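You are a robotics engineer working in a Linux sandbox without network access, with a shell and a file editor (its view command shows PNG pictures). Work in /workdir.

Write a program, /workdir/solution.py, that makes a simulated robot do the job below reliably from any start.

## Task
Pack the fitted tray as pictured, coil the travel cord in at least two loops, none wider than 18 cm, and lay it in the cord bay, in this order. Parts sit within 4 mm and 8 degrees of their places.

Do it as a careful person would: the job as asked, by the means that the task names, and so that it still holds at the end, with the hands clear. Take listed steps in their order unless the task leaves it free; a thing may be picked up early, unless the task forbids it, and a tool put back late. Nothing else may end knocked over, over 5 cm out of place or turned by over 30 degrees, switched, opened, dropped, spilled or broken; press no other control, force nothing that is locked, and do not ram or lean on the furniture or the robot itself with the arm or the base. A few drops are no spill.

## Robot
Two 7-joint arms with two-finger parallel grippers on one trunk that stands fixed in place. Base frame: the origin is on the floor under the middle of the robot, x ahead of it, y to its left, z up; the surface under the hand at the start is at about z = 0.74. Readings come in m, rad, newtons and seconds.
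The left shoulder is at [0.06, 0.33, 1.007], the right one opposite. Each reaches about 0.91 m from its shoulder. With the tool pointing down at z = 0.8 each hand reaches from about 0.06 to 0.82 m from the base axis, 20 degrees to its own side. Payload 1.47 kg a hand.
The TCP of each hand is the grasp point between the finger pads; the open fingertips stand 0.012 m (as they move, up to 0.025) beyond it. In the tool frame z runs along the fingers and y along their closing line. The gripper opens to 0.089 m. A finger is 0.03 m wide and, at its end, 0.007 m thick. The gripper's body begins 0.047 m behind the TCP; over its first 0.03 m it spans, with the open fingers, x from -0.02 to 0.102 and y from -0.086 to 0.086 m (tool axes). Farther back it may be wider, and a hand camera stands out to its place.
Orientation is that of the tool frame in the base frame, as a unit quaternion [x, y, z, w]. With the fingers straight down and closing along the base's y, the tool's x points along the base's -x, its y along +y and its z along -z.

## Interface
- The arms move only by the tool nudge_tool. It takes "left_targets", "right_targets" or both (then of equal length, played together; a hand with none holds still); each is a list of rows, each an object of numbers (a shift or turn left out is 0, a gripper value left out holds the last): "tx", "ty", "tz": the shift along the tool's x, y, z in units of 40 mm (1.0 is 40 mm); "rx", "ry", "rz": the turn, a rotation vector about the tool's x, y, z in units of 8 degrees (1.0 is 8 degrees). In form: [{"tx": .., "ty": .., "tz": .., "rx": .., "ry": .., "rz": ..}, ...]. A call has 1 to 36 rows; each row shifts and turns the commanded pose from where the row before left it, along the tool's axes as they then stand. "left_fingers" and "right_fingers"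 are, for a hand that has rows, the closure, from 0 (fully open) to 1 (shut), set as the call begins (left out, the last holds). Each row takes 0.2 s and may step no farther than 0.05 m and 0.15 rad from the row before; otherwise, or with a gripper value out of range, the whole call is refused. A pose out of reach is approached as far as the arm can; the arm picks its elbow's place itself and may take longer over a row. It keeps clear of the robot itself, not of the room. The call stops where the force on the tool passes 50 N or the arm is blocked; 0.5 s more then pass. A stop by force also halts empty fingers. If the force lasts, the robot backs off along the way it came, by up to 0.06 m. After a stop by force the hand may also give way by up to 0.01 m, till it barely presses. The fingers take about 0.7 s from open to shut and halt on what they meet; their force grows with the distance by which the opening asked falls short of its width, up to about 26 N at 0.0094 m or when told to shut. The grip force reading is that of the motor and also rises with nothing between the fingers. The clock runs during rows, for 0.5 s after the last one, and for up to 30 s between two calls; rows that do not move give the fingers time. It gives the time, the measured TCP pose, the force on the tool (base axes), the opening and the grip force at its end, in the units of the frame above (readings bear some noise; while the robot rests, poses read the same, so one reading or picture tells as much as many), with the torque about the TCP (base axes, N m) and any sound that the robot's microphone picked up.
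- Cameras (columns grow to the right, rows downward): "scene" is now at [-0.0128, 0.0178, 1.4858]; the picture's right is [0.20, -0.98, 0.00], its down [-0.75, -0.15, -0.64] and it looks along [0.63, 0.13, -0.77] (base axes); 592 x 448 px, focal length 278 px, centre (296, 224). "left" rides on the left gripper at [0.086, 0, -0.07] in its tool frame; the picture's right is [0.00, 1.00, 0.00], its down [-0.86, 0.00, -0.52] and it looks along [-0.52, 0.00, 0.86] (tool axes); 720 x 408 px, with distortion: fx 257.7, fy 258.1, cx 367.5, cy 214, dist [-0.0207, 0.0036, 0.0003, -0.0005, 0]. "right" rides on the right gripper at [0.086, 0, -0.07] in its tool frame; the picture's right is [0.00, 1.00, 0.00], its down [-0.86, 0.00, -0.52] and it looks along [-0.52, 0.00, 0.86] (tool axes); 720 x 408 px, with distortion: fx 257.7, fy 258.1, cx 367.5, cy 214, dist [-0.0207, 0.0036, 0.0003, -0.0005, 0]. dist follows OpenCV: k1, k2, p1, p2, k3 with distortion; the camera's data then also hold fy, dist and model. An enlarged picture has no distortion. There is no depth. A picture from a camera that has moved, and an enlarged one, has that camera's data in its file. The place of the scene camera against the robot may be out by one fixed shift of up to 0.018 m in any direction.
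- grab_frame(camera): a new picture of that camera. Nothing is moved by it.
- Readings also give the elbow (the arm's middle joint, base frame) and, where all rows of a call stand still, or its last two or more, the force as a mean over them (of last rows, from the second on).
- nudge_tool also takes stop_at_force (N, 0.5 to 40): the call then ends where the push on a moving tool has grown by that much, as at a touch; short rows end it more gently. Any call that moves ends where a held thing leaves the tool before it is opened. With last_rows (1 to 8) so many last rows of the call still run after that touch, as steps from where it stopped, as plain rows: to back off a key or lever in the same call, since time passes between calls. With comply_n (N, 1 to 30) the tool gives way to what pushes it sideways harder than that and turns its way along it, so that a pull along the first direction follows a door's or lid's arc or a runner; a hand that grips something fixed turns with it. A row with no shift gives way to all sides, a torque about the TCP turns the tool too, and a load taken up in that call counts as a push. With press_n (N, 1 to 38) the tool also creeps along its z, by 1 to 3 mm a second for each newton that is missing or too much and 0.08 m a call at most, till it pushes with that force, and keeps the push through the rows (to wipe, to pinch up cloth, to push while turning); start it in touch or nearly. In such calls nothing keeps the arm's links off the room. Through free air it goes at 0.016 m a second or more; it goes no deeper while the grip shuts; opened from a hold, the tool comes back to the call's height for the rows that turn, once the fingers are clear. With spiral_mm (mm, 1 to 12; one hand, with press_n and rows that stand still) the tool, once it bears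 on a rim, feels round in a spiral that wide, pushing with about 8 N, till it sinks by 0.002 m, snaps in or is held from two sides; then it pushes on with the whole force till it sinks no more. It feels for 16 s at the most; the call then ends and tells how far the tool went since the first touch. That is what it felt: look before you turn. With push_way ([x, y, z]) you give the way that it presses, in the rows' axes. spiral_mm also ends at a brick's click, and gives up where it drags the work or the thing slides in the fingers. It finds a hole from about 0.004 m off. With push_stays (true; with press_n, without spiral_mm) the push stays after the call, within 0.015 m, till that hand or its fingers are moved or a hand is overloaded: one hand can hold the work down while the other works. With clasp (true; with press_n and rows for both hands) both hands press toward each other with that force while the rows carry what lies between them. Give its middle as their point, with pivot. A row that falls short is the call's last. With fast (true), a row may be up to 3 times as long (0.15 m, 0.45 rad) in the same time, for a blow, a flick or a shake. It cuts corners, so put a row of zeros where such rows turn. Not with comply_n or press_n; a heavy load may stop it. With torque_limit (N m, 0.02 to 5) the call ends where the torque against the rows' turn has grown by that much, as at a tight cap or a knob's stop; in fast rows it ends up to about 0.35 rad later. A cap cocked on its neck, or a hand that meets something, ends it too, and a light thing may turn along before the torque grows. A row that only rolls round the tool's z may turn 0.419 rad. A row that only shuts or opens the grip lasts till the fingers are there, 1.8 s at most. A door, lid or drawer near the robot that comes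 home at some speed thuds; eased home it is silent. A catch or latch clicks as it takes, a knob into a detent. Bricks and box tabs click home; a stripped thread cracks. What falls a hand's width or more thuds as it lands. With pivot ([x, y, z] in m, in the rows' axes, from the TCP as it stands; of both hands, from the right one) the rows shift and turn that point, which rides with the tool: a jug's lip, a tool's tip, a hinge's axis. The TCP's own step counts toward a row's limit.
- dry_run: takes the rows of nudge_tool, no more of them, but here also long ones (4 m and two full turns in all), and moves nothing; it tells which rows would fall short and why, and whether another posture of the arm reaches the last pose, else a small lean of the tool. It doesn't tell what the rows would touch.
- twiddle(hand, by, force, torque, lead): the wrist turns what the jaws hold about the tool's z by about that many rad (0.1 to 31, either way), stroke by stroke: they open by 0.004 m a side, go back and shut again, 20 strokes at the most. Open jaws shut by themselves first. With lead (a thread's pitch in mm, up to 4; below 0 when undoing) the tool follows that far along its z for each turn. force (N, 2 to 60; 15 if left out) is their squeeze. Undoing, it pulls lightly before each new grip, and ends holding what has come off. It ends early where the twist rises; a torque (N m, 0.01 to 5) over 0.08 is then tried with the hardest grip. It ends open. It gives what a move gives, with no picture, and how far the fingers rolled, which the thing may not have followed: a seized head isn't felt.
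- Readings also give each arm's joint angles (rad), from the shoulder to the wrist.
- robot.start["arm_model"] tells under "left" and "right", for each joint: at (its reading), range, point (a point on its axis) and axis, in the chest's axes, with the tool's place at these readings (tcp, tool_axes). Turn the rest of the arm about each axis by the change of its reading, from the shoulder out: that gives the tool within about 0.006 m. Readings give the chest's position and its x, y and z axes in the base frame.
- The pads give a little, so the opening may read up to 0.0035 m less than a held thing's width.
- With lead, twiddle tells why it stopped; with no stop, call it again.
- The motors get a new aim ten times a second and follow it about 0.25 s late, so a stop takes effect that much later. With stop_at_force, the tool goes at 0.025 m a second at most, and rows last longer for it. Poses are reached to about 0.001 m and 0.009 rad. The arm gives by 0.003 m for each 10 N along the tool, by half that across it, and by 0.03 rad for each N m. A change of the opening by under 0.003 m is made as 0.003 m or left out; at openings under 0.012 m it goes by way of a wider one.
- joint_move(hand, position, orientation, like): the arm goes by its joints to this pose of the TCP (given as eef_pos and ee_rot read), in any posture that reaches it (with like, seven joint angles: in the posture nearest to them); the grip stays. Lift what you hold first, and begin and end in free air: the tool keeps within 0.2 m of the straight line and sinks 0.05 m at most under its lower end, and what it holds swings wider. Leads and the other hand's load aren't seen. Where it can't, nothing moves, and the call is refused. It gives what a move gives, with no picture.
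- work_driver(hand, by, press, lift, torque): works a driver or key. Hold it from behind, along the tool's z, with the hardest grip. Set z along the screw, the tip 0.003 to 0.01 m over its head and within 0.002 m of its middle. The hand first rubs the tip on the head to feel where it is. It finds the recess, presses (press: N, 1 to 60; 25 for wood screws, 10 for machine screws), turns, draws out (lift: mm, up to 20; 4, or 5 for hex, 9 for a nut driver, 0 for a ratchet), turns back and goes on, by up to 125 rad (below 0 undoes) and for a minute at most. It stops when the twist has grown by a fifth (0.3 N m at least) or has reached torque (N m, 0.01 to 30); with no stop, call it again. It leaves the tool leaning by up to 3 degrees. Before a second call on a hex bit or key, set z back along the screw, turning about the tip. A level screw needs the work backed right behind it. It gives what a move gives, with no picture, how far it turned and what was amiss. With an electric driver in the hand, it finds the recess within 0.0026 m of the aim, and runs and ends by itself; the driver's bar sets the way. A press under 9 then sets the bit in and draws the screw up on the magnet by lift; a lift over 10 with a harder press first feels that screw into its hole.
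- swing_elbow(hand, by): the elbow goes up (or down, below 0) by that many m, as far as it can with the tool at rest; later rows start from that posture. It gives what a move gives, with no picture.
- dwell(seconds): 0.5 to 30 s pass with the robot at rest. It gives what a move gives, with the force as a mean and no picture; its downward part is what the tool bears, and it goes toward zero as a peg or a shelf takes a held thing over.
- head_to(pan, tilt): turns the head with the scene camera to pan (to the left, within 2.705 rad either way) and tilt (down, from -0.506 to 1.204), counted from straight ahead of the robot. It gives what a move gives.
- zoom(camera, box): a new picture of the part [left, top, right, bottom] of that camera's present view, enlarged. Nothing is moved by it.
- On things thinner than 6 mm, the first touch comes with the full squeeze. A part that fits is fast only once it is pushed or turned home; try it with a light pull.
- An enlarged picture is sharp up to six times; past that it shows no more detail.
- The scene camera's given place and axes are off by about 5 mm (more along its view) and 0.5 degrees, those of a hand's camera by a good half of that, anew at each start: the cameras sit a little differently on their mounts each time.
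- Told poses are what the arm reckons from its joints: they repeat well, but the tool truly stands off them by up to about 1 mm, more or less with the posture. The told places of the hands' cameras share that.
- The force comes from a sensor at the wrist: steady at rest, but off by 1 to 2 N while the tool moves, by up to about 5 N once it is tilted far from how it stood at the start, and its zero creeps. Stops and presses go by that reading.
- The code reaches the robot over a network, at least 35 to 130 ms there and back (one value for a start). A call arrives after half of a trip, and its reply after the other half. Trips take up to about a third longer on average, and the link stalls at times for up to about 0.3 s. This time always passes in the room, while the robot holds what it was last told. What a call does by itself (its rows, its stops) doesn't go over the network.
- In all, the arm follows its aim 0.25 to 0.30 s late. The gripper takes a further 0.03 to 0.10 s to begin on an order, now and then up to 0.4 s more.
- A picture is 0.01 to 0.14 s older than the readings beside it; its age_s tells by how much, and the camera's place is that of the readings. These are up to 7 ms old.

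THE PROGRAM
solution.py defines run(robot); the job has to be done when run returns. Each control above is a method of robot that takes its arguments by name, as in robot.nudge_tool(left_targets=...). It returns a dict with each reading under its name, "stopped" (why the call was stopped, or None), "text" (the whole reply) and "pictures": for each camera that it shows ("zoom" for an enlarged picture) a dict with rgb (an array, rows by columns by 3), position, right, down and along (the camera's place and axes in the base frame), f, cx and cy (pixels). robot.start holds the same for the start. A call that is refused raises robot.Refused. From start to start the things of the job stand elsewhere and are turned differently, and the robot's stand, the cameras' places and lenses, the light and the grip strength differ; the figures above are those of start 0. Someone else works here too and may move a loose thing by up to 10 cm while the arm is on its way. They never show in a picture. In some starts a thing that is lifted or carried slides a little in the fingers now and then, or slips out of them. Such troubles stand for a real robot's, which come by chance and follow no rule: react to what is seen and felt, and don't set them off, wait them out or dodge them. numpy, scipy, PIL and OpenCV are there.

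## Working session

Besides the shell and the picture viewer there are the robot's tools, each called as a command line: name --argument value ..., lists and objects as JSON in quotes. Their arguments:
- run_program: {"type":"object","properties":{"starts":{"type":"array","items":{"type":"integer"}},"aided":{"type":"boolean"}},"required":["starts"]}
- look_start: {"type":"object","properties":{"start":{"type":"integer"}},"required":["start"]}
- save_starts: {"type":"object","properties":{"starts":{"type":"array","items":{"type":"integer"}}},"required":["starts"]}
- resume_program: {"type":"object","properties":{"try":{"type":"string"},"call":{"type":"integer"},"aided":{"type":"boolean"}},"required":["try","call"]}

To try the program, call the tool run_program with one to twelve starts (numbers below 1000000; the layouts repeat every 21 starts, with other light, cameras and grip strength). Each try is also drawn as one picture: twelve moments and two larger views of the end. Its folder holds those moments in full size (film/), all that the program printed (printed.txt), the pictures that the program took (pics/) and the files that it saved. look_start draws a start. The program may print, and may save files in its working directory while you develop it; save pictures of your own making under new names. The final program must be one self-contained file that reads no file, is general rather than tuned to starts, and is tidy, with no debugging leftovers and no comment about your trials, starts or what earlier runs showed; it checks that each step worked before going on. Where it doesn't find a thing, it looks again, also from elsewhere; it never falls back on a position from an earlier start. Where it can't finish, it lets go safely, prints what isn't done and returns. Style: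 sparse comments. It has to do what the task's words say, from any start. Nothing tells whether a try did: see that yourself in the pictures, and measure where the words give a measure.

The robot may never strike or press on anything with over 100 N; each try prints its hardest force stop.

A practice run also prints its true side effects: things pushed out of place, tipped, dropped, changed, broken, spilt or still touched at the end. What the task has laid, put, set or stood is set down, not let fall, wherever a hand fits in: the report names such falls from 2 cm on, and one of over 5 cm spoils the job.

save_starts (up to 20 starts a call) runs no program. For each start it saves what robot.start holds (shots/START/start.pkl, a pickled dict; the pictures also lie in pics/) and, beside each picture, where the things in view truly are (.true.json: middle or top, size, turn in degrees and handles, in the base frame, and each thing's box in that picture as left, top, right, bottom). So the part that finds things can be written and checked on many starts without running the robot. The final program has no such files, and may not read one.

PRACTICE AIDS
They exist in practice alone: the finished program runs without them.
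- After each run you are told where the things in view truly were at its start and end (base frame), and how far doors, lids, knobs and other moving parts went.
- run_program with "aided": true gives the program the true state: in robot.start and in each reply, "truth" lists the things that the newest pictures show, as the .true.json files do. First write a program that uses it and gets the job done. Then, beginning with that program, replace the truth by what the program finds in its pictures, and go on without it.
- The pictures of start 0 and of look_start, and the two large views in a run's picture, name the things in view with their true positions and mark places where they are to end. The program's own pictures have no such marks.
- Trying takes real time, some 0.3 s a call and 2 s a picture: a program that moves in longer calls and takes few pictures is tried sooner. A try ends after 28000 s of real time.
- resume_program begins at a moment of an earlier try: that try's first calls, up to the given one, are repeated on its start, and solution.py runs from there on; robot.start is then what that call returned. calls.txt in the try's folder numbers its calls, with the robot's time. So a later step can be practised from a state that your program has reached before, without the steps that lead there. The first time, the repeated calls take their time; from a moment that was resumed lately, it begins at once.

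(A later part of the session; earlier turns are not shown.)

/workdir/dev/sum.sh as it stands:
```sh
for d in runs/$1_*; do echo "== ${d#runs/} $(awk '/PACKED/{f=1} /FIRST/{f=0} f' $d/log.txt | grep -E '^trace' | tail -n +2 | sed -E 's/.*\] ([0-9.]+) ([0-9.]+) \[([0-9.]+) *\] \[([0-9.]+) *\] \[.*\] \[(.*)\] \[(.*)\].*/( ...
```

```bash
cd /workdir && cat dev/src/62_coil.py dev/src/90_main.py
```

```text
# ---------------------------------------------------------------- coiling the cord

# The cord is springy, so no twist may stay in it. Its plug is first led round to lie across it; this ring is pinched
# shut and turned once more round, which makes the second loop. Both loops are then carried into the bay together.
# Keys of a stroke: x, y in the tray's frame, z, then the heading, bank and pitch of the cord in the grip.
STRETCH = vec((-0.225, -0.66, 1.0, -80), (-0.175, -0.61, 0.90, -60), (-0.005, -0.45, 0.80, 10), (0.055, -0.40, 0.79, 40))
AROUND = vec((0.095, -0.36, 0.80, 60), (0.055, -0.23, 0.82, 130), (-0.065, -0.17, 0.83, 200), (-0.145, -0.2, 0.81, 245),
             (-0.23, -0.2, 0.795, 250), (-0.347, -0.232, 0.785, 244))
RAISED = vec(-0.205, -0.30, 0.88, -85)
ROUND_AGAIN = vec((-0.2, -0.35, 0.91, 75), (-0.125, -0.35, 0.83, 80), (-0.138, -0.276, 0.825, 112), (-0.176, -0.21, 0.825, 142),
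                  (-0.22, -0.16, 0.82, 168), (-0.25, -0.125, 0.81, 185), (-0.25, -0.125, 0.79, 185))
MEETING = vec(-0.22, -0.075)  # the ring is set down on the cord's first stretch within 3 cm of here
OVER_WALL = vec((-0.205, -0.09, 0.84, 205, 15, 15), (-0.18, -0.095, 0.895, 215, 14, 28), (-0.15, -0.10, 0.922, 240, 14, 32),
                (-0.12, -0.10, 0.93, 280, 14, 38), (-0.085, -0.10, 0.928, 320, 10, 38), (-0.072, -0.11, 0.905, 337, 5, 30),
                (-0.072, -0.12, 0.86, 337, 5, 18))
SWEEP = vec((-0.075, -0.11, 0.9, 337, 10, 30), (-0.08, -0.095, 0.93, 330, 25, 38), (-0.04, -0.08, 0.935, 337, 28, 35),
            (-0.05, -0.1, 0.91, 337, 15, 28))
INTO_BAY = vec((-0.072, -0.14, 0.815, 338, 0, 8), (-0.073, -0.147, 0.777, 339, 0, 0))
BAY_RIM = resample(vec((-0.124, -0.01, RIM), (-0.124, -0.187, RIM), (0.046, -0.187, RIM), (0.046, -0.01, RIM)), 0.002)
OVER_BAY = [((-0.04, -0.16, 0.27), (-0.04, -0.17), 90), ((-0.14, -0.15, 0.27), (-0.05, -0.17), 90),
            ((0.03, -0.15, 0.27), (-0.04, -0.17), 90), ((-0.07, -0.1, 0.27), (-0.12, -0.1), 0)]
LEAD, PINCH_AT, TAIL = 0.19, 0.627, 0.064  # from the dryer to the first and to the second loop, and from that to the plug
SPRING = 0.008  # by which the tail draws back when it is let go
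WATCH = ((-0.16, 0.18, 0.195), (-0.17, -0.07, 0.04), 75)
PLUG_GRIP = TABLE + 0.026
STACKED = 0.0053  # the opening at which the strands lie one above the other, so that each is clamped
WRIST_PLAY = 160
TABLE_EDGE = -0.41
OVER_CORD = [((-0.205, -0.36, 0.38), (-0.205, -0.36), 90), ((-0.005, -0.16, 0.38), (-0.105, -0.13), 90),
             ((-0.275, -0.16, 0.38), (-0.205, -0.11), 90), ((-0.175, -0.01, 0.38), (-0.175, 0.02), 90)]
Crossing = collections.namedtuple("Crossing", "first tail point heading angle")


def crossing(cord):
    """Where the cord's end lies across it, or None."""
    fine = resample(cord, 0.002)
    s, angle = np.linspace(0, CORD_LENGTH, len(fine)), headings(fine)
    apart = np.linalg.norm(fine[:, None, :2] - fine[:, :2], axis=2)
    apart[(s[:, None] > s - 0.25) | (s < 0.8) | (s[:, None] < 0.35)] = 1
    i, j = np.unravel_index(apart.argmin(), apart.shape)
    between = angle[i] - angle[j] + 360
    if apart[i, j] < 0.004 and 10 < between < 130:
        return Crossing(s[i], CORD_LENGTH - s[j], (fine[i] + fine[j]) / 2, angle[i] - between / 2, between)
    return None


def leaned(hand, p, R):
    """The same attitude, tipped outward as far as the arm needs to reach the point."""
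    way, angle = outward(hand, p), np.radians(np.arange(0, 45, 0.5))
    far, high = (p - hand.chain.shoulder) @ way, p[2] - hand.chain.shoulder[2]
    wrist = np.hypot(far - 0.247 * np.sin(angle) - 0.076 * np.cos(angle), high + 0.247 * np.cos(angle) - 0.076 * np.sin(angle))
    more = angle[(wrist < 0.638).argmax()] - np.arcsin(R[:, 2] @ way)
    return turn(max(more, 0) * np.clip((far - 0.55) / 0.07, 0, 1) * np.cross(way, UP)) @ R


class Coiler(Packer):
    """Coils the cord with the right hand; back tells whether the tool's x points back along the cord."""

    wound = None  # the plug's heading with all the turns that it has been given
    left_at = None  # where the cord's end was last let go

    def pose(self, key, back):
        p, (course, bank, pitch) = from_tray(self.room.tray, key[:3]), np.radians(np.r_[key, 0, 0][3:6])
        R = Rot.from_euler("ZYX", [self.room.tray[2] + course, -pitch, bank]).as_matrix()
        R = leaned(self.right, p, R @ aim(np.pi * back))
        return p - 0.022 * (R[:, 2] + UP), R

    def key(self, point, course):
        return np.r_[to_tray(self.room.tray, point), course - np.degrees(self.room.tray[2])]

    def stroke(self, keys, back=True, wound=360):
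        """Carry the cord through the keys; the plug is wound by so much more than the cord in the grip."""
        hand, keys, poses = self.right, [np.r_[key, 0, 0][:6] for key in keys], []
        for a, b in zip(keys, keys[1:]):
            n = int(max(np.linalg.norm(b[:3] - a[:3]) / 0.022, np.linalg.norm(b[3:] - a[3:]) / 7)) + 1
            poses += [(self.pose(key, back), key[3]) for key in np.linspace(a, b, n + 1)[1:]]
        stop = hand.follow([pose for pose, _ in poses])
        log("stroke", stop, keys[-1][:4], (hand.p - poses[-1][0][0]) * 1000, np.degrees(np.linalg.norm(rotvec(hand.R.T @ poses[-1][0][1]))).round(1), hand.read("joint angles").round(2), hand.gap)  #D
        self.wound = wound + min(poses, key=lambda entry: np.linalg.norm(entry[0][0] - hand.p))[1]
        self.left_at = hand.p
        if hand.gap < 0.0025:
            raise Trouble("the cord slipped out of the fingers")
        if stop:
            raise Trouble(f"the hand with the cord was {stop}")

    def line(self, views, search=LOOSE, length=CORD_LENGTH, hidden=None):
        """Trace the cord; hidden holds, for each view, the pieces of what stands before it."""
        dryer, brush = self.room.parts["dryer"], placed("brush", self.place("brush"))
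        root = moved(dryer, vec(0.054, 0, 0) + 0.136 * HANDLE_WAY)
        maps = [cord_evidence(view, search, [*brush, *pieces]) for view, pieces in zip(views, hidden or [[]] * len(views))]
        return trace_cord(views, maps, root, dryer[:3, :3] @ HANDLE_WAY, self.room.tray, search, length)

    def trace(self):
        """The cord's line and the plug's pose."""
        self.right.fingers(0)
        views = self.tour(self.right, self.room.tray, OVER_CORD)
        cord, support = self.line(views)
        plug = self.find_plug(cord[-1], views)
        if self.wound is None:
            followed = np.linalg.norm(cord[-1] - plug[:3, 3]) < 0.08
            self.wound = headings(cord if followed else np.array([cord[0], plug[:3, 3]]))[-1]
        log("trace", support.mean().round(2), support.min().round(2), "end", to_tray(self.room.tray, cord[-1]), headings(cord)[-1].round(), self.course(plug).round(), *[np.array([x]).ravel() for x in crossing(cord) or ()]); np.save(f"trace_{TAG[0]}.npy", cord)  #D
        return cord, plug

    def find_plug(self, near, views=None):
        """Look for the plug near a point, then all over the table; what is seen from afar is checked from close by."""
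        def among(spots, views):
            at = to_tray(self.room.tray, spots)[:, :2]
            spots = spots[(at[:, 0] > TABLE_EDGE) & (~self.room.on_tray(spots) | (np.abs(at - BAY[:2]) < BAY_HALF).all(1))]
            if not len(spots):
                raise Trouble("the plug cannot lie there")
            return find("plug", views, spots)

        def around(point, reach, views=None):
            spots = point * [1, 1, 0] + box_points(*[np.arange(-reach, reach, 0.004)] * 2, [TABLE])
            spots[self.room.on_tray(spots), 2] = FLOOR
            return among(spots, views or self.tour(self.right, point, ROUND, 0.3))

        def anywhere(views):
            return around(among(self.spots(views), views)[0][:3, 3], 0.03)

        looks = [(lambda: around(near, 0.06, views), 0.45), (lambda: anywhere(views), 0.29)] if views else []
        looks += [(lambda at=at, reach=reach: around(at, reach), 0.29) for at, reach in ((near, 0.06), (self.left_at, 0.13)) if at is not None]
        looks += [(lambda stops=stops: anywhere(self.tour(self.right, self.room.tray, stops)), 0.29) for stops in (OVER_CORD, RIGHT_SIDE, FRONT)]
        for look, enough in looks:
            with contextlib.suppress(Trouble):
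                plug, score = look()
                log("plug at" if score > enough else "plug?", to_tray(self.room.tray, plug[:3, 3]), np.degrees(heading(plug[:3, 0])).round(), round(score, 2))  #D
                if score > enough:
                    return plug
        raise Trouble("the plug is nowhere to be seen")

    def course(self, plug):
        return self.wound + np.degrees(wrap(heading(plug[:3, 0]) - np.radians(self.wound)))

    def take_plug(self, plug, back):
        """Grip the plug; gives the key of the grip."""
        hand, gap = self.right, 0.038 if self.room.on_tray(plug[:3, 3]) else 0.05
        for height in (HOVER, 0):
            key = self.key(vec(*(plug[:3, 3] - 0.006 * plug[:3, 0])[:2], plug[2, 3] + 0.017), self.course(plug))
            p, R = self.pose(key, back)
            if height:
                self.go(hand, p + height * UP, R)
                hand.fingers(gap)
                fit, score = best_fit("plug", [plug], [hand.look(plug[:3, 3], 0.16)], vec(0.004, 0.004, 0, 0, 0, 0.1), (5, 3, 2, 1.5))
                log("plug", (fit - plug)[:3, 3] * 1000, round(score, 2))  #D
                if score < 0.25:
                    raise Trouble("the plug has been moved")
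                plug = fit
        if Relief(stamp(np.zeros_like(self.room.seen), self.room.tray_pieces())).hand(p, R, gap, 0) < -0.002:
            raise Trouble("the plug lies too near a wall of the tray")
        hand.move(p + 0.025 * UP, R)
        hand.move(p, R, stop_at_force=6)
        if hand.p[2] > p[2] + 0.007 or not 0.015 < hand.fingers(0) < 0.036:
            self.release(hand, gap)
            raise Trouble("the grip on the plug is wrong")
        return key

    def lead(self, plug, keys, back):
        """Take the plug through the keys and set it down under the last."""
        hand = self.right
        first = self.take_plug(plug, back)
        last = vec(*keys[-1][:2], PLUG_GRIP + 0.0005, keys[-1][3])
        self.stroke([first, first + vec(0, 0, 0.025, 0), *keys, last + vec(0, 0, 0.012, 0)], back, 0)
        if hand.gap < 0.012:
            raise Trouble("the plug slid through the fingers")
        hand.move(*self.pose(last, back), step=0.002, stop_at_force=3)
        for gap in (0.029, 0.033, 0.04, 0.05, 0.065):
            hand.fingers(gap)
        hand.move(hand.p + 0.025 * UP, step=0.004)
        hand.move(hand.p + 0.05 * UP)
        hand.fingers(0)

    def straight_course(self, point):
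        """The heading of the cord at which the wrist is in the middle of its range."""
        return np.degrees(heading(point - self.right.chain.shoulder)) + 9

    def unwind(self):
        """Turn the plug back, grip by grip, till the cord has no loops; gives the plug's pose."""
        for i in range(5):
            TAG[0] = f"a{i}"  #D
            _, plug = self.trace()
            course = self.course(plug)
            turned = course - self.straight_course(plug[:3, 3])
            if abs(turned) < WRIST_PLAY:
                return plug
            way, half_turns = np.sign(turned), np.ceil((abs(turned) - WRIST_PLAY) / 180)
            spot = vec(-0.2, -0.42, 0.82)
            end = way * max(way * self.straight_course(from_tray(self.room.tray, spot)) + 180 * half_turns - WRIST_PLAY, 0)
            log("unwind", course, half_turns, end)  #D
            above = self.key(vec(*plug[:2, 3], 0.92), course)
            self.lead(plug, [above, vec(-0.22, -0.55, 0.97, (course + 3 * end) / 4), vec(*spot, end)], half_turns % 2)
        raise Trouble("the cord stays twisted")

    def make_loop(self):
        """Lay the cord's end across it; gives the crossing."""
        self.lead(self.unwind(), STRETCH, False)
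        TAG[0] = "b"  #D
        self.lead(self.find_plug(from_tray(self.room.tray, STRETCH[-1, :3])), AROUND, True)
        for slack in (0.0095, 0.0095, 0.012, 0.018):
            TAG[0] = f"c{slack}"  #D
            cord, plug = self.trace()
            cross = crossing(cord)
            if cross and abs(cross.tail - TAIL) < slack and abs(cross.first - PINCH_AT) < slack + 0.004:
                return cross
            if np.linalg.norm(cord[-1] - plug[:3, 3]) > 0.08 or headings(cord)[-1] < 150:
                break
            shift = (cord[round(PINCH_AT / CORD_STEP)] - cord[round((CORD_LENGTH - TAIL - SPRING) / CORD_STEP)]) * [1, 1, 0]
            log("shift", shift)  #D
            self.lead(plug, [self.key(plug[:3, 3] - 0.006 * plug[:3, 0] + shift + 0.035 * UP, self.course(plug))], True)
        raise Trouble("the cord does not stay in a loop")

    def clamp(self):
        """Shut the fingers, and again if they halt before they squeeze; tells whether each strand is clamped."""
        hand, force = self.right, 0
        for again in range(4):
            if again:
                hand.fingers(hand.gap)
            if hand.fingers(0) < 0.0025:
                raise Trouble("the fingers missed the cord")
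            before, force = force, hand.read("gripper_force")
            log("pinch", hand.gap, force, again)  #D
            if force > 17 and force < before + 2:
                break
        return hand.gap < STACKED

    def gather(self, p, R):
        """Find the table with the open fingers, and shut them along it toward p till the strands are clamped."""
        hand, above = self.right, self.right.p
        for wider in (min(hand.gap + 0.018, FULL_GAP), None):
            hand.move(vec(*above[:2], TABLE + tip_depth(hand.gap) - 0.004), R, step=0.001, stop_at_force=3)
            ground = hand.p[2] - tip_depth(hand.gap)
            log("touch", round(ground, 4))  #D
            if wider is None or ground < TABLE + 0.0032:
                break
            hand.move(hand.p + 0.006 * UP)
            hand.fingers(wider)
        for gap in [*np.arange(hand.gap - 0.01, 0.011, -0.01), 0]:
            hand.move(vec(*p[:2], ground + tip_depth(max(gap, 0.005)) + 0.0002), R, right_fingers=1 - gap / FULL_GAP)
        for gap in (0.012, 0.016):
            if self.clamp():
                return
            hand.fingers(gap)
        self.clamp()

    def pinch(self, cross):
        """Grip both strands at the crossing, with the wrist flipped so that it can turn on afterwards."""
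        hand = self.right
        key = self.key(vec(*cross.point[:2], TABLE + tip_depth(0.005)), cross.heading)
        p, R = self.pose(key, True)
        for height, swivel in ((0.16, 0.35), (0.22, 0.2), (0.13, 0.5), (0.27, 0.35)):
            q, _ = hand.chain.inverse(p + height * UP, R @ yawed(np.pi))
            q[0, 4:6] = 2.9, -q[0, 5]
            with contextlib.suppress(Trouble):
                hand.jump(p + height * UP, R, hand.chain.inverse(p + height * UP, R, q, 100, swivel)[0][0])
                break
        else:
            raise Trouble("the wrist cannot be flipped")
        hand.fingers(0.072)
        hand.move(p + 0.003 * UP, R)
        self.gather(p, R)
        return key

    def swap_wrist(self, p, R, q):
        """Go over to another posture of the wrist in small steps, the TCP on a straight line."""
        hand = self.right
        start, angles = hand.p, hand.read("joint angles")
        for u in np.linspace(0, 1, 11)[1:]:
            step = angles + u * (q - angles)
            for _ in range(10):
                tcp, tool, points, axes = hand.chain.forward(step)
                step[[0, 1, 3]] += np.linalg.solve(np.cross(axes[0], tcp[0] - points[0])[[0, 1, 3]].T, start + u * (p - start) - tcp[0])
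            hand.jump(tcp[0], tool[0], step)

    def stand_by(self):
        centre, (eye, target, facing) = vec(*self.room.tray[:2], TABLE), WATCH
        self.travel(self.left, *viewpoint(centre + eye, centre + target, np.radians(facing)))

    def watch(self, length):
        """The first stretch of the cord, seen from both hands."""
        hand, middle = self.right, from_tray(self.room.tray, vec(-0.16, -0.06, 0.77))
        self.stand_by()
        in_the_way = [hand.p + piece @ hand.R.T for piece in hand_pieces(hand.gap)]
        return self.line([self.left.look(middle, 0.3), hand.look()], LIFTED, length, [in_the_way, []])[0]

    def lead_round(self, key):
        """Lead the pinched ring round to the cord's first stretch."""
        hand = self.right
        self.stroke([key, key + vec(0, 0, 0.04, 0), RAISED])
        p, R = self.pose(ROUND_AGAIN[0], True)
        self.swap_wrist(p, R, hand.chain.inverse(p, R)[0][0])
        self.stand_by()
        TAG[0] = "w"  #D
        self.stroke(ROUND_AGAIN)
        return ROUND_AGAIN[-1]

    def black_spots(self, z):
        """Where the right hand sees the cord, if it lies at this height: offsets along and across the fingers."""
        hand = self.right
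        view = hand.look()
        ground = view.on_plane(np.argwhere(cord_evidence(view, COILED, []) > 0.75)[:, ::-1].astype(float), z) - hand.p
        return ground @ unit(hand.R[:, 0] * [1, 1, 0]), ground @ unit(hand.R[:, 1] * [1, 1, 0])

    def straddle(self):
        """Bring the open fingers to either side of the strands below, short of the loops' far side."""
        hand = self.right
        along, across = self.black_spots(TABLE + 0.003)
        below = (np.abs(along) < 0.013) & (np.abs(across + 0.008) < 0.041)
        outer = across[below].min(initial=-0.026) - 0.01
        inner = across[below & (along < -0.002)].max(initial=0.003) + 0.009
        log("straddle", round(outer, 3), round(inner, 3))  #D
        hand.move(hand.p + (outer + inner) / 2 * hand.R[:, 1], right_fingers=max(1 - (inner - outer) / FULL_GAP, 0))
        hand.look()  #D

    def regrip(self, key):
        """Set the ring down on the cord's first stretch and grip them together; gives the key reached."""
        hand, course = self.right, ROUND_AGAIN[-1, 3]
        inward = yawed(np.radians(course))[:, 1]
        for z in (0.785, 0.777):
            cord = self.watch(LEAD + 0.01)
            last, key = key, self.key(vec(*cord[round(LEAD / CORD_STEP), :2], z) - 0.018 * inward, course)
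            log("lower", key * [1000, 1000, 1000, 1], ((cord[16::3] - hand.p) @ hand.R * 1000).round().astype(int).tolist())  #D
            if np.abs(key[:2] - MEETING).max() > 0.03:
                key[:2] = MEETING
            self.stroke([last, key])
        for u in (0.2, 0.4, 0.7, 1):
            p, R = self.pose(key + u * vec(*0.016 * inward, 12), True)
            hand.move(p, R, right_fingers=1 - 0.054 * u / FULL_GAP)
        hand.move(p + 0.007 * R[:, 1], R, right_fingers=1 - 0.068 / FULL_GAP)
        key += vec(*0.016 * inward, 12)
        self.straddle()
        self.gather(p, R)
        key[2] = hand.p[2]
        raised = vec(*(key[:2] + [0.012, -0.008]), 0.80, 200, 15)
        self.stroke([key, raised])
        return raised

    def holds_lead(self):
        """Whether the cord's first stretch is seen to rise with the fingers."""
        hand, cord = self.right, self.watch(LEAD)
        lead = (cord - hand.p) @ hand.R
        log("lead", lead[np.abs(lead[:, 0] - 0.03).argmin()] * 1000, np.abs(lead[:, 0] - 0.03).argmin(), round(cord[14, 2] - TABLE, 3), hand.gap, NCALL[0])  #D
        return lead[np.abs(lead[:, 0] - 0.03).argmin(), 2] < 0.031 or cord[round(0.14 / CORD_STEP), 2] > TABLE + 0.04

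    def let_go(self, gaps):
        """Open step by step and rise, till the fingers shut on nothing."""
        hand = self.right
        for gap in gaps:
            hand.fingers(gap)
        for gap in (max(hand.gap, 0.034), 0.075):
            hand.move(hand.p + 0.03 * UP, step=0.004)
            hand.fingers(gap)
        for _ in range(3):
            hand.move(hand.p + 0.04 * UP)
            if hand.fingers(0) < 0.002:
                return
            log("TROUBLE still held", hand.gap)  #D
            hand.fingers(FULL_GAP)
        raise Trouble("the cord clings to the fingers")

    def strays(self):
        """Whether a strand hangs on the outer side of the fingers."""
        along, across = self.black_spots(RIM)
        log("strays", ((across < -0.03) & (np.hypot(along, across) < 0.16)).sum())  #D
        return ((across < -0.03) & (np.hypot(along, across) < 0.16)).sum() > 120

    def stow(self, key):
        """Carry the coil into the bay, or back again if a loop stays outside; tells if it is in."""
        self.park(self.left)
        keys = [key, *OVER_WALL]
        for _ in range(3):
            self.stroke(keys)
            if not self.strays():
                self.stroke([OVER_WALL[-1], *INTO_BAY])
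                self.right.look()  #D
                self.let_go((0.012, 0.018, 0.026))
                return True
            keys = [OVER_WALL[-1], *SWEEP, OVER_WALL[-1]]
        self.stroke([*OVER_WALL[::-1], key])
        return False

    def inspect_coil(self):
        """The cord's line, the views that show it, and whether it is clearly seen in two loops."""
        for shift in (0, vec(0.012, 0.02, 0)):
            views = self.tour(self.right, self.room.tray + shift, OVER_BAY, 0.4)
            self.refit_tray(views)
            cord, support = self.line(views, COILED)
            turns = np.ptp(headings(cord)[[0, -1]]) / 360
            log("coiled?", support.mean().round(2), support.min().round(2), "turns", turns.round(2), np.array(loop_widths(cord)), "z", cord[:, 2].mean().round(3), cord[20:, 2].max().round(3), to_tray(self.room.tray, cord[-1]), "out", self.overhang(cord).max().round(4), self.overhang(cord).argmax()); np.save(f"trace_{TAG[0]}.npy", cord)  #D
            if support.mean() > 0.72 and support.min() > 0.2 and turns > 2:
                return cord, views, True
        return cord, views, False

    def overhang(self, cord):
        """How far each point of the cord stands out of the bay, which is open toward the dryer's handle."""
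        at = to_tray(self.room.tray, cord)[:, :2]
        out = np.abs(at - BAY[:2]) - BAY_HALF
        out[(at[:, 0] < -0.06) & (at[:, 1] > BAY[1]), 1] = 0
        return out.max(1)

    def riding(self, cord, views):
        """What lies on the bay's walls, as a point, its heading and the opening that takes it; or None."""
        out = self.overhang(cord)
        out[(cord[:, 2] < RIM + 0.001) & (out < 0.009)] = 0
        if out.max() > 0.0025:
            return cord[out.argmax()], headings(cord)[out.argmax()], 0.026
        rim = from_tray(self.room.tray, BAY_RIM)
        under = gaussian_filter1d(covered(views, rim).astype(float), 3)
        if under.max() > 0.4:
            point, course = rim[under.argmax()], headings(rim)[under.argmax()]
            plug = np.linalg.norm((cord[-1] + 3 * (cord[-1] - cord[-2]) - point)[:2]) < 0.04
            return point + (0.009 if plug else 0.002) * yawed(np.radians(course))[:, 1], course, 0.05 if plug else 0.026
        return None

    def tuck(self, point, course, gap):
        """Take a strand or the plug off the bay's wall, inward and down."""
        hand, straight = self.right, self.straight_course(point)
        key = self.key(vec(*point[:2], RIM), straight + wrap(course - straight, 180))
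        p, R = self.pose(key, False)
        key[2] += RIM + 0.001 - (p + hand_points(0.01)[0] @ R.T)[:, 2].min()
        p, R = self.pose(key, False)
        self.go(hand, p + HOVER * UP, R)
        hand.fingers(gap)
        hand.move(p + 0.015 * UP, R)
        hand.move(p, R, stop_at_force=4)
        width, inset = hand.fingers(0), 0.016
        log("tuck", key, gap, (hand.p - p) * 1000, hand.gap)  #D
        key[:2] = BAY[:2] + np.clip(key[:2] - BAY[:2], inset - BAY_HALF, BAY_HALF - inset)
        hand.follow([(hand.p + 0.004 * UP, R), self.pose(key + vec(0, 0, 0.004, 0), False)], step=0.006)
        hand.move(hand.p - (RIM - FLOOR - 0.004) * UP, step=0.002, stop_at_force=3)
        self.let_go([max(width + 0.006, 0.013)])

    def draw_in(self, cord):
        """Hook the loops from within with the shut fingers, and draw them to the bay's left side."""
        hand, tray = self.right, self.room.tray
        line = to_tray(tray, np.r_[cord, cord[-1] + np.outer(range(1, 7), cord[-1] - cord[-2])])[len(cord) // 7:, :2]
        spots = BAY[:2] + box_points(np.arange(-0.04, 0.03, 0.004), np.arange(-0.064, 0, 0.004), [0])[:, :2]
        rays = line - spots[:, None]
        turns = np.ptp(np.unwrap(heading(rays))[:, [0, -1]], axis=1) / (2 * np.pi)
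        room = np.linalg.norm(rays * (0.6, 1), axis=2).min(1).clip(max=0.02)
        start = spots[(room + 0.01 * turns - 0.3 * np.linalg.norm(spots - spots.mean(0), axis=1)).argmax()]
        end = BAY[:2] + (np.clip(BAY[0] - np.ptp(line[:, 0]) / 2 - line[:, 0].min(), -0.015, 0.015), 0.064)
        R = self.pose(vec(*np.maximum(start, end), FLOOR + tip_depth(0), 0), False)[1]
        tip = hand_points(0)[0] @ R.T
        p = from_tray(tray, vec(*start, FLOOR - tip[:, 2].min())) - tip_depth(0) * R[:, 2] * [1, 1, 0]
        self.go(hand, p + HOVER * UP, R)
        hand.move(p + 0.015 * UP, R)
        hand.move(p - 0.004 * UP, R, step=0.001, stop_at_force=2.5)
        p, shift = hand.p + 0.0012 * UP, yawed(tray[2]) @ vec(*(end - start), 0)
        stop = hand.follow([(p, R), (p + shift, R), (p + shift - 0.02 * unit(shift), R)], step=0.005, stop_at_force=5)
        log("draw", start, end, round(p[2] - FLOOR + tip[:, 2].min(), 4), stop)  #D
        hand.move(hand.p + HOVER * UP, step=0.01)

    def tidy_coil(self):
        """Check the coil, and put right what stands out."""
        drawn = False
        for tries_left in range(9, -1, -1):
            TAG[0] = f"z{9 - tries_left}"  #D
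            cord, views, coiled = self.inspect_coil()
            rider, fair = self.riding(cord, views), coiled and max(loop_widths(cord), default=1) < 0.178
            if fair and rider is None:
                return
            if not tries_left or not coiled and tries_left < 6:
                raise Trouble("a strand still lies on the bay's wall" if fair else "the cord is not seen in two small loops")
            drawn = rider is None or not drawn and (not fair or self.overhang(cord).max() > 0.015 or tries_left % 3 == 1)
            self.draw_in(cord) if drawn else self.tuck(*rider)

    def drop_cord(self):
        """Set down what the right hand may still hold, and bring its wrist back to the usual posture."""
        hand = self.right
        if 0.0025 < hand.gap < 0.036 and hand.read("gripper_force") > 3:
            hand.move(vec(*hand.p[:2], PLUG_GRIP), step=0.005, stop_at_force=3)
            self.let_go((hand.gap + 0.008, hand.gap + 0.02))
        if abs(hand.read("joint angles")[4]) > 1.5:
            p, R = self.pose(ROUND_AGAIN[0], True)
            hand.move(vec(*hand.p[:2], p[2]))
            self.swap_wrist(p, R, hand.chain.inverse(p, R)[0][0])

    def make_ring(self):
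        """Make a ring and lead it round, afresh if need be; gives the key reached."""
        for _ in range(4):
            try:
                return self.lead_round(self.pinch(self.make_loop()))
            except Trouble as trouble:
                print(trouble)
                log("TROUBLE", trouble, NCALL[0])  #D
                self.drop_cord()
        raise Trouble("the cord could not be coiled")

    def coil(self):
        key = self.make_ring()
        for _ in range(7):
            key = self.regrip(key)
            if self.holds_lead() and self.stow(key):
                return self.tidy_coil()
        raise Trouble("the fingers do not get the cord's first stretch")
# ---------------------------------------------------------------- the job

def withdraw(bench):
    """Set down whatever a hand still holds, and take both hands clear."""
    for hand in bench.hands:
        try:
            if hand.gap > 0.0025 and hand.read("gripper_force") > 15:
                hand.move(vec(*hand.p[:2], PLUG_GRIP), step=0.005, stop_at_force=4)
                bench.release(hand, hand.gap + OPENING)
            bench.park(hand)
        except Trouble as trouble:
            print(trouble)


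def run(robot):
    bench, done = Coiler(robot), []
    try:
        bench.survey()
        for name in ORDER:
            bench.pack(name)
            done.append(name)
        bench.coil()
        done.append("cord")
        bench.check_parts([name for name in ORDER if name != "spray"])
        print("The tray is packed and the cord is coiled in its bay.")
    except Trouble as trouble:
        print(f"Stopped because {trouble}. Not done:", ", ".join(n for n in [*ORDER, "cord"] if n not in done) or "the last check")
    finally:
        withdraw(bench)
```

```bash
cd /workdir && sh dev/sum.sh 059 | cut -c1-400; sh dev/sum.sh 063 | cut -c1-300; diff dev/src_1330/62_coil.py dev/src/62_coil.py | head -120
```

```text
== 059_start20 (f0.6249 t0.0639 a86.7) 
!the plug is nowhere to be seen 378 #121 T402 47/27 S(-36,12) T402 43/27 L s0 C[2.32 o2] TUCK C[2.29 o0] 
== 059_start45 (f0.6328 t0.0579 a86.7) 
T403 64/9 ~64/9 ~64/8 72/4 ~72/4 ~72/4 47/20 S(-43,12) T405 80/14 76/20 84/21 84/21 84/20 80/20 84/21 84/21 84/18 84/20 84/20 84/15 84/21 L s0 C[2.28 o21] TUCK C[2.25 o11] TUCK C[2.25 o8] TUCK C[2.28 o11] TUCK C[2.28 o13] 
== 059_start54 (f0.6249 t0.0659 a86.7) 
T405 60/11 ~60/11 ~60/12 45/26 S(-38,12) T406 45/26 L s0 C[2.29 o0] 
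== 059_start55 (f0.6249 t0.0639 a81.5) 
T406 47/28 S(-41,12) T404 47/8 ~47/8 ~47/7 47/25 L s0 C[2.25 o6] TUCK C[2.31 o0] 
== 059_start61 (f0.6269 t0.0639 a81.5) 
T406 47/22 S(-39,12) T406 44/21 L s0 C[2.22 o9] TUCK C[2.28 o0] 
== 059_start63 (f0.6249 t0.0679 a86.7) 
T408 64/10 ~64/10 ~64/10 72/4 ~72/3 ~72/4 47/21 S(-53,12) T411 84/21 84/15 68/22 ~68/22 ~68/21 84/10 76/21 68/17 ~68/17 ~68/17 76/21 84/10 72/13 ~72/13 ~72/13 72/21 ~72/21 ~72/22 76/21 68/12 ~68/12 ~68/12 76/22 L s0 C[2.26 o41] TUCK C[1.99 o24] C[1.8 o25] 
== 059_start64 (f0.6269 t0.0639 a81.5) 
T405 44/27 S(-36,12) T408 64/2 ~64/2 ~64/2 44/27 L s0 C[2.26 o0] 
== 059_start65 (f0.6309 t0.0599 a85.2) 
T403 47/28 S(-36,12) T4 44/28 L s0 C[2.28 o0] 
== 059_start66 (f0.6289 t0.0639 a83.7) 
T39 47/27 S(-36,12) T389 44/28 L s0 C[2.32 o2] TUCK C[2.33 o1] 
== 059_start67 (f0.6309 t0.0559 a85.2) 
T408 59/12 ~59/12 ~59/12 69/5 ~69/5 ~69/5 50/16 ~50/17 S(-38,12) T411 43/28 L s0 C[2.28 o0] 
== 059_start68 (f0.6269 t0.0619 a86.7) 
T402 47/27 S(-38,12) T401 43/27 L s0 C[2.29 o0] 
== 059_start69 (f0.6309 t0.0639 a86.7) 
T404 52/4 ~52/5 ~52/4 47/18 S(-39,12) T402 44/27 L s0 C[2.29 o0] 
== 063_start37 (f0.6269 t0.0639 a86.7) 
!KIND 2 #83 T404 47/22 ~47/21 S(-47,12) T404 84/21 ~84/21 88/12 ~88/13 ~88/13 ~88/12 88/13 ~84/13 ~84/13 ~84/13 84/14 ~84/13 ~84/13 ~84/13 84/17 ~80/22 ~80/21 84/13 ~84/14 ~84/14 ~84/14 84/22 ~84/21 L s0 C[2.22 o23] DRAW C[2.22 o16] TUCK C[2.21 o1] !FIRST True 503 #119 
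== 063_start43 (f0.6309 t0.0619 a85.1) 
!KIND 2 #87 T405 47/15 ~47/23 ~47/22 S(-38,12) T405 47/23 ~45/22 L s0 C[2.29 o14] TUCK C[2.25 o1] !FIRST True 454 #119 
== 063_start44 (f0.6209 t0.0659 a85.2) 
!KIND 1 #78 T404 59/12 ~49/27 ~49/28 S(-36,12) T405 46/25 ~46/27 L s0 C[2.31 o9] TUCK C[2.31 o0] !FIRST True 428 #111 
== 063_start45 (f0.6249 t0.0639 a86.7) 
!KIND 3 #88 T404 64/9 ~64/9 ~64/8 ~64/8 47/21 ~47/21 S(-44,12) T404 80/11 ~80/11 ~80/11 ~80/11 80/18 ~76/20 ~76/20 84/15 ~84/15 ~84/15 ~84/15 84/20 ~84/20 84/20 ~80/21 84/16 ~80/20 ~80/20 84/19 ~84/20 L s0 C[2.25 o19] DRAW C[2.19 o26] TUCK C[2.23 o0] !FIRST True 527 #124 
== 063_start46 (f0.6328 t0.0579 a86.7) 
!KIND 0 #83 T404 47/21 ~47/21 S(-36,12) T405 68/1 ~44/21 ~44/22 L s0 C[2.29 o0] !FIRST True 433 #111 
== 063_start50 (f0.6309 t0.0619 a85.2) 
!KIND 1 #83 T4 50/28 ~50/27 S(-40,12) T4 43/28 ~43/27 L s0 C[2.32 o13] TUCK C[2.32 o2] !FIRST True 448 #113 
== 063_start52 (f0.6249 t0.0659 a86.7) 
!KIND 0 #78 T405 47/27 ~47/28 S(-36,12) T406 43/27 ~43/27 L s0 C[2.25 o9] TUCK C[2.31 o0] !FIRST True 426 #110 
== 063_start54 (f0.6269 t0.0619 a81.4) 
!KIND 1 #93 T404 47/25 ~45/26 S(-41,12) T408 75/23 ~75/25 ~75/26 72/22 ~69/25 ~69/25 84/10 ~75/17 ~75/17 84/12 ~84/13 ~84/12 ~84/12 84/20 ~81/26 ~81/25 75/23 ~75/25 ~75/25 81/26 ~81/25 L s0 C[2.31 o19] DRAW C[2.29 o0] !FIRST True 519 #128 
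== 063_start61 (f0.6269 t0.0599 a91.9) 
!KIND 1 #111 T405 47/22 ~47/21 S(-40,12) T406 47/22 ~44/21 L s0 C[2.31 o17] DRAW C[2.35 o0] !FIRST True 547 #143 
== 063_start63 (f0.6269 t0.0619 a81.5) 
!KIND 0 #78 T405 47/22 ~47/21 S(-48,12) T405 80/18 ~80/22 ~80/21 84/13 ~84/16 ~84/16 ~84/16 88/8 ~84/15 ~84/16 ~84/16 88/8 ~84/16 ~84/16 ~84/16 84/19 ~80/21 ~80/21 84/18 ~80/21 ~80/22 80/22 ~80/22 L s0 C[2.26 o0] !FIRST True 444 #106 
== 063_start67 trace 0.53 0.13 end [-0.1234 -0.0465  0. trace 0.49 0.11 end [-0.1845  0.1173  0. trace 0.5 0.18 end [-0.1738  0.0988  0.7 trace 0.51 0.17 end [-0.0893  0.1031  0. 
!KIND 3 #125 !the cord does not stay in a loop 525 #142 !the cord does not stay in a loop 630 #167 !the plug lies too near a wall of the tray 686 #182 !the cord does not stay in a loop 762 #201 
== 063_start69 (f0.6328 t0.0559 a86.7) 
!KIND 3 #83 T402 47/28 ~44/28 S(-37,12) T403 44/27 ~44/27 L s0 C[2.32 o7] TUCK C[2.21 o0] !FIRST True 449 #115 
18c18
< INTO_BAY = vec((-0.073, -0.144, 0.815, 338, 0, 8), (-0.074, -0.152, 0.777, 339, 0, 0))
---
> INTO_BAY = vec((-0.072, -0.14, 0.815, 338, 0, 8), (-0.073, -0.147, 0.777, 339, 0, 0))
27d26
< WORKING = ((0.014, 0.2), (0.02, -0.2), (0.014, 0), (0.026, 0.3), (0.02, -0.3), (0.032, 0))  # openings and turns that settle them
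215,223c214,223
<         """Shut the fingers and let the strands settle; tells whether each of them is clamped."""
<         hand = self.right
<         if hand.fingers(0) < 0.0025:
<             raise Trouble("the fingers missed the cord")
<         for _ in range(3):
<             log("pinch", hand.gap, hand.read("gripper_force"), _)  #D
<             if hand.gap < STACKED and hand.read("gripper_force") > 17:
<                 return True
<             if hand.gap > 0.0074:
---
>         """Shut the fingers, and again if they halt before they squeeze; tells whether each strand is clamped."""
>         hand, force = self.right, 0
>         for again in range(4):
>             if again:
>                 hand.fingers(hand.gap)
>             if hand.fingers(0) < 0.0025:
>                 raise Trouble("the fingers missed the cord")
>             before, force = force, hand.read("gripper_force")
>             log("pinch", hand.gap, force, again)  #D
>             if force > 17 and force < before + 2:
225,226c225
<             hand.link.call("dwell", seconds=1.5)
<         return False
---
>         return hand.gap < STACKED
241,242c240
<         p = hand.p
<         for gap, twist in 2 * WORKING:
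---
>         for gap in (0.012, 0.016):
245,246c243
<             gap, twist = (hand.gap + 0.0032, 0) if hand.gap < STACKED + 0.0005 else (gap, twist)
<             hand.move(p, yawed(twist) @ R, right_fingers=1 - gap / FULL_GAP)
---
>             hand.fingers(gap)
386c383
<         """The line of the coiled cord, with the views that show it."""
---
>         """The cord's line, the views that show it, and whether it is clearly seen in two loops."""
394,395c391,392
<                 return cord, views
<         raise Trouble("the cord is not seen to lie in two loops")
---
>                 return cord, views, True
>         return cord, views, False
435a433,453
>     def draw_in(self, cord):
>         """Hook the loops from within with the shut fingers, and draw them to the bay's left side."""
>         hand, tray = self.right, self.room.tray
>         line = to_tray(tray, np.r_[cord, cord[-1] + np.outer(range(1, 7), cord[-1] - cord[-2])])[len(cord) // 7:, :2]
>         spots = BAY[:2] + box_points(np.arange(-0.04, 0.03, 0.004), np.arange(-0.064, 0, 0.004), [0])[:, :2]
>         rays = line - spots[:, None]
>         turns = np.ptp(np.unwrap(heading(rays))[:, [0, -1]], axis=1) / (2 * np.pi)
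>         room = np.linalg.norm(rays * (0.6, 1), axis=2).min(1).clip(max=0.02)
>         start = spots[(room + 0.01 * turns - 0.3 * np.linalg.norm(spots - spots.mean(0), axis=1)).argmax()]
>         end = BAY[:2] + (np.clip(BAY[0] - np.ptp(line[:, 0]) / 2 - line[:, 0].min(), -0.015, 0.015), 0.064)
>         R = self.pose(vec(*np.maximum(start, end), FLOOR + tip_depth(0), 0), False)[1]
>         tip = hand_points(0)[0] @ R.T
>         p = from_tray(tray, vec(*start, FLOOR - tip[:, 2].min())) - tip_depth(0) * R[:, 2] * [1, 1, 0]
>         self.go(hand, p + HOVER * UP, R)
>         hand.move(p + 0.015 * UP, R)
>         hand.move(p - 0.004 * UP, R, step=0.001, stop_at_force=2.5)
>         p, shift = hand.p + 0.0012 * UP, yawed(tray[2]) @ vec(*(end - start), 0)
>         stop = hand.follow([(p, R), (p + shift, R), (p + shift - 0.02 * unit(shift), R)], step=0.005, stop_at_force=5)
>         log("draw", start, end, round(p[2] - FLOOR + tip[:, 2].min(), 4), stop)  #D
>         hand.move(hand.p + HOVER * UP, step=0.01)
> 
437,448c455,466
<         """Check the coil, and tuck in what stands out."""
<         for tucks in range(5):
<             TAG[0] = f"z{tucks}"  #D
<             cord, views = self.inspect_coil()
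<             rider = self.riding(cord, views)
<             if rider is None or tucks == 4:
<                 break
<             self.tuck(*rider)
<         if rider is not None:
<             raise Trouble("a strand still lies on the bay's wall")
<         if max(loop_widths(cord), default=1) > 0.18:
<             raise Trouble("a loop is too wide")
---
>         """Check the coil, and put right what stands out."""
>         drawn = False
>         for tries_left in range(9, -1, -1):
>             TAG[0] = f"z{9 - tries_left}"  #D
>             cord, views, coiled = self.inspect_coil()
>             rider, fair = self.riding(cord, views), coiled and max(loop_widths(cord), default=1) < 0.178
>             if fair and rider is None:
>                 return
>             if not tries_left or not coiled and tries_left < 6:
>                 raise Trouble("a strand still lies on the bay's wall" if fair else "the cord is not seen in two small loops")
>             drawn = rider is None or not drawn and (not fair or self.overhang(cord).max() > 0.015 or tries_left % 3 == 1)
>             self.draw_in(cord) if drawn else self.tuck(*rider)
461c479,480
<     def coil(self):
---
>     def make_ring(self):
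>         """Make a ring and lead it round, afresh if need be; gives the key reached."""
464,469c483
<                 key = self.lead_round(self.pinch(self.make_loop()))
<                 for _ in range(7):
<                     key = self.regrip(key)
<                     if self.holds_lead() and self.stow(key):
<                         return
<                 raise Trouble("the fingers do not get the cord's first stretch")
---
>                 return self.lead_round(self.pinch(self.make_loop()))
474a489,496
> 
>     def coil(self):
>         key = self.make_ring()
>         for _ in range(7):
>             key = self.regrip(key)
```

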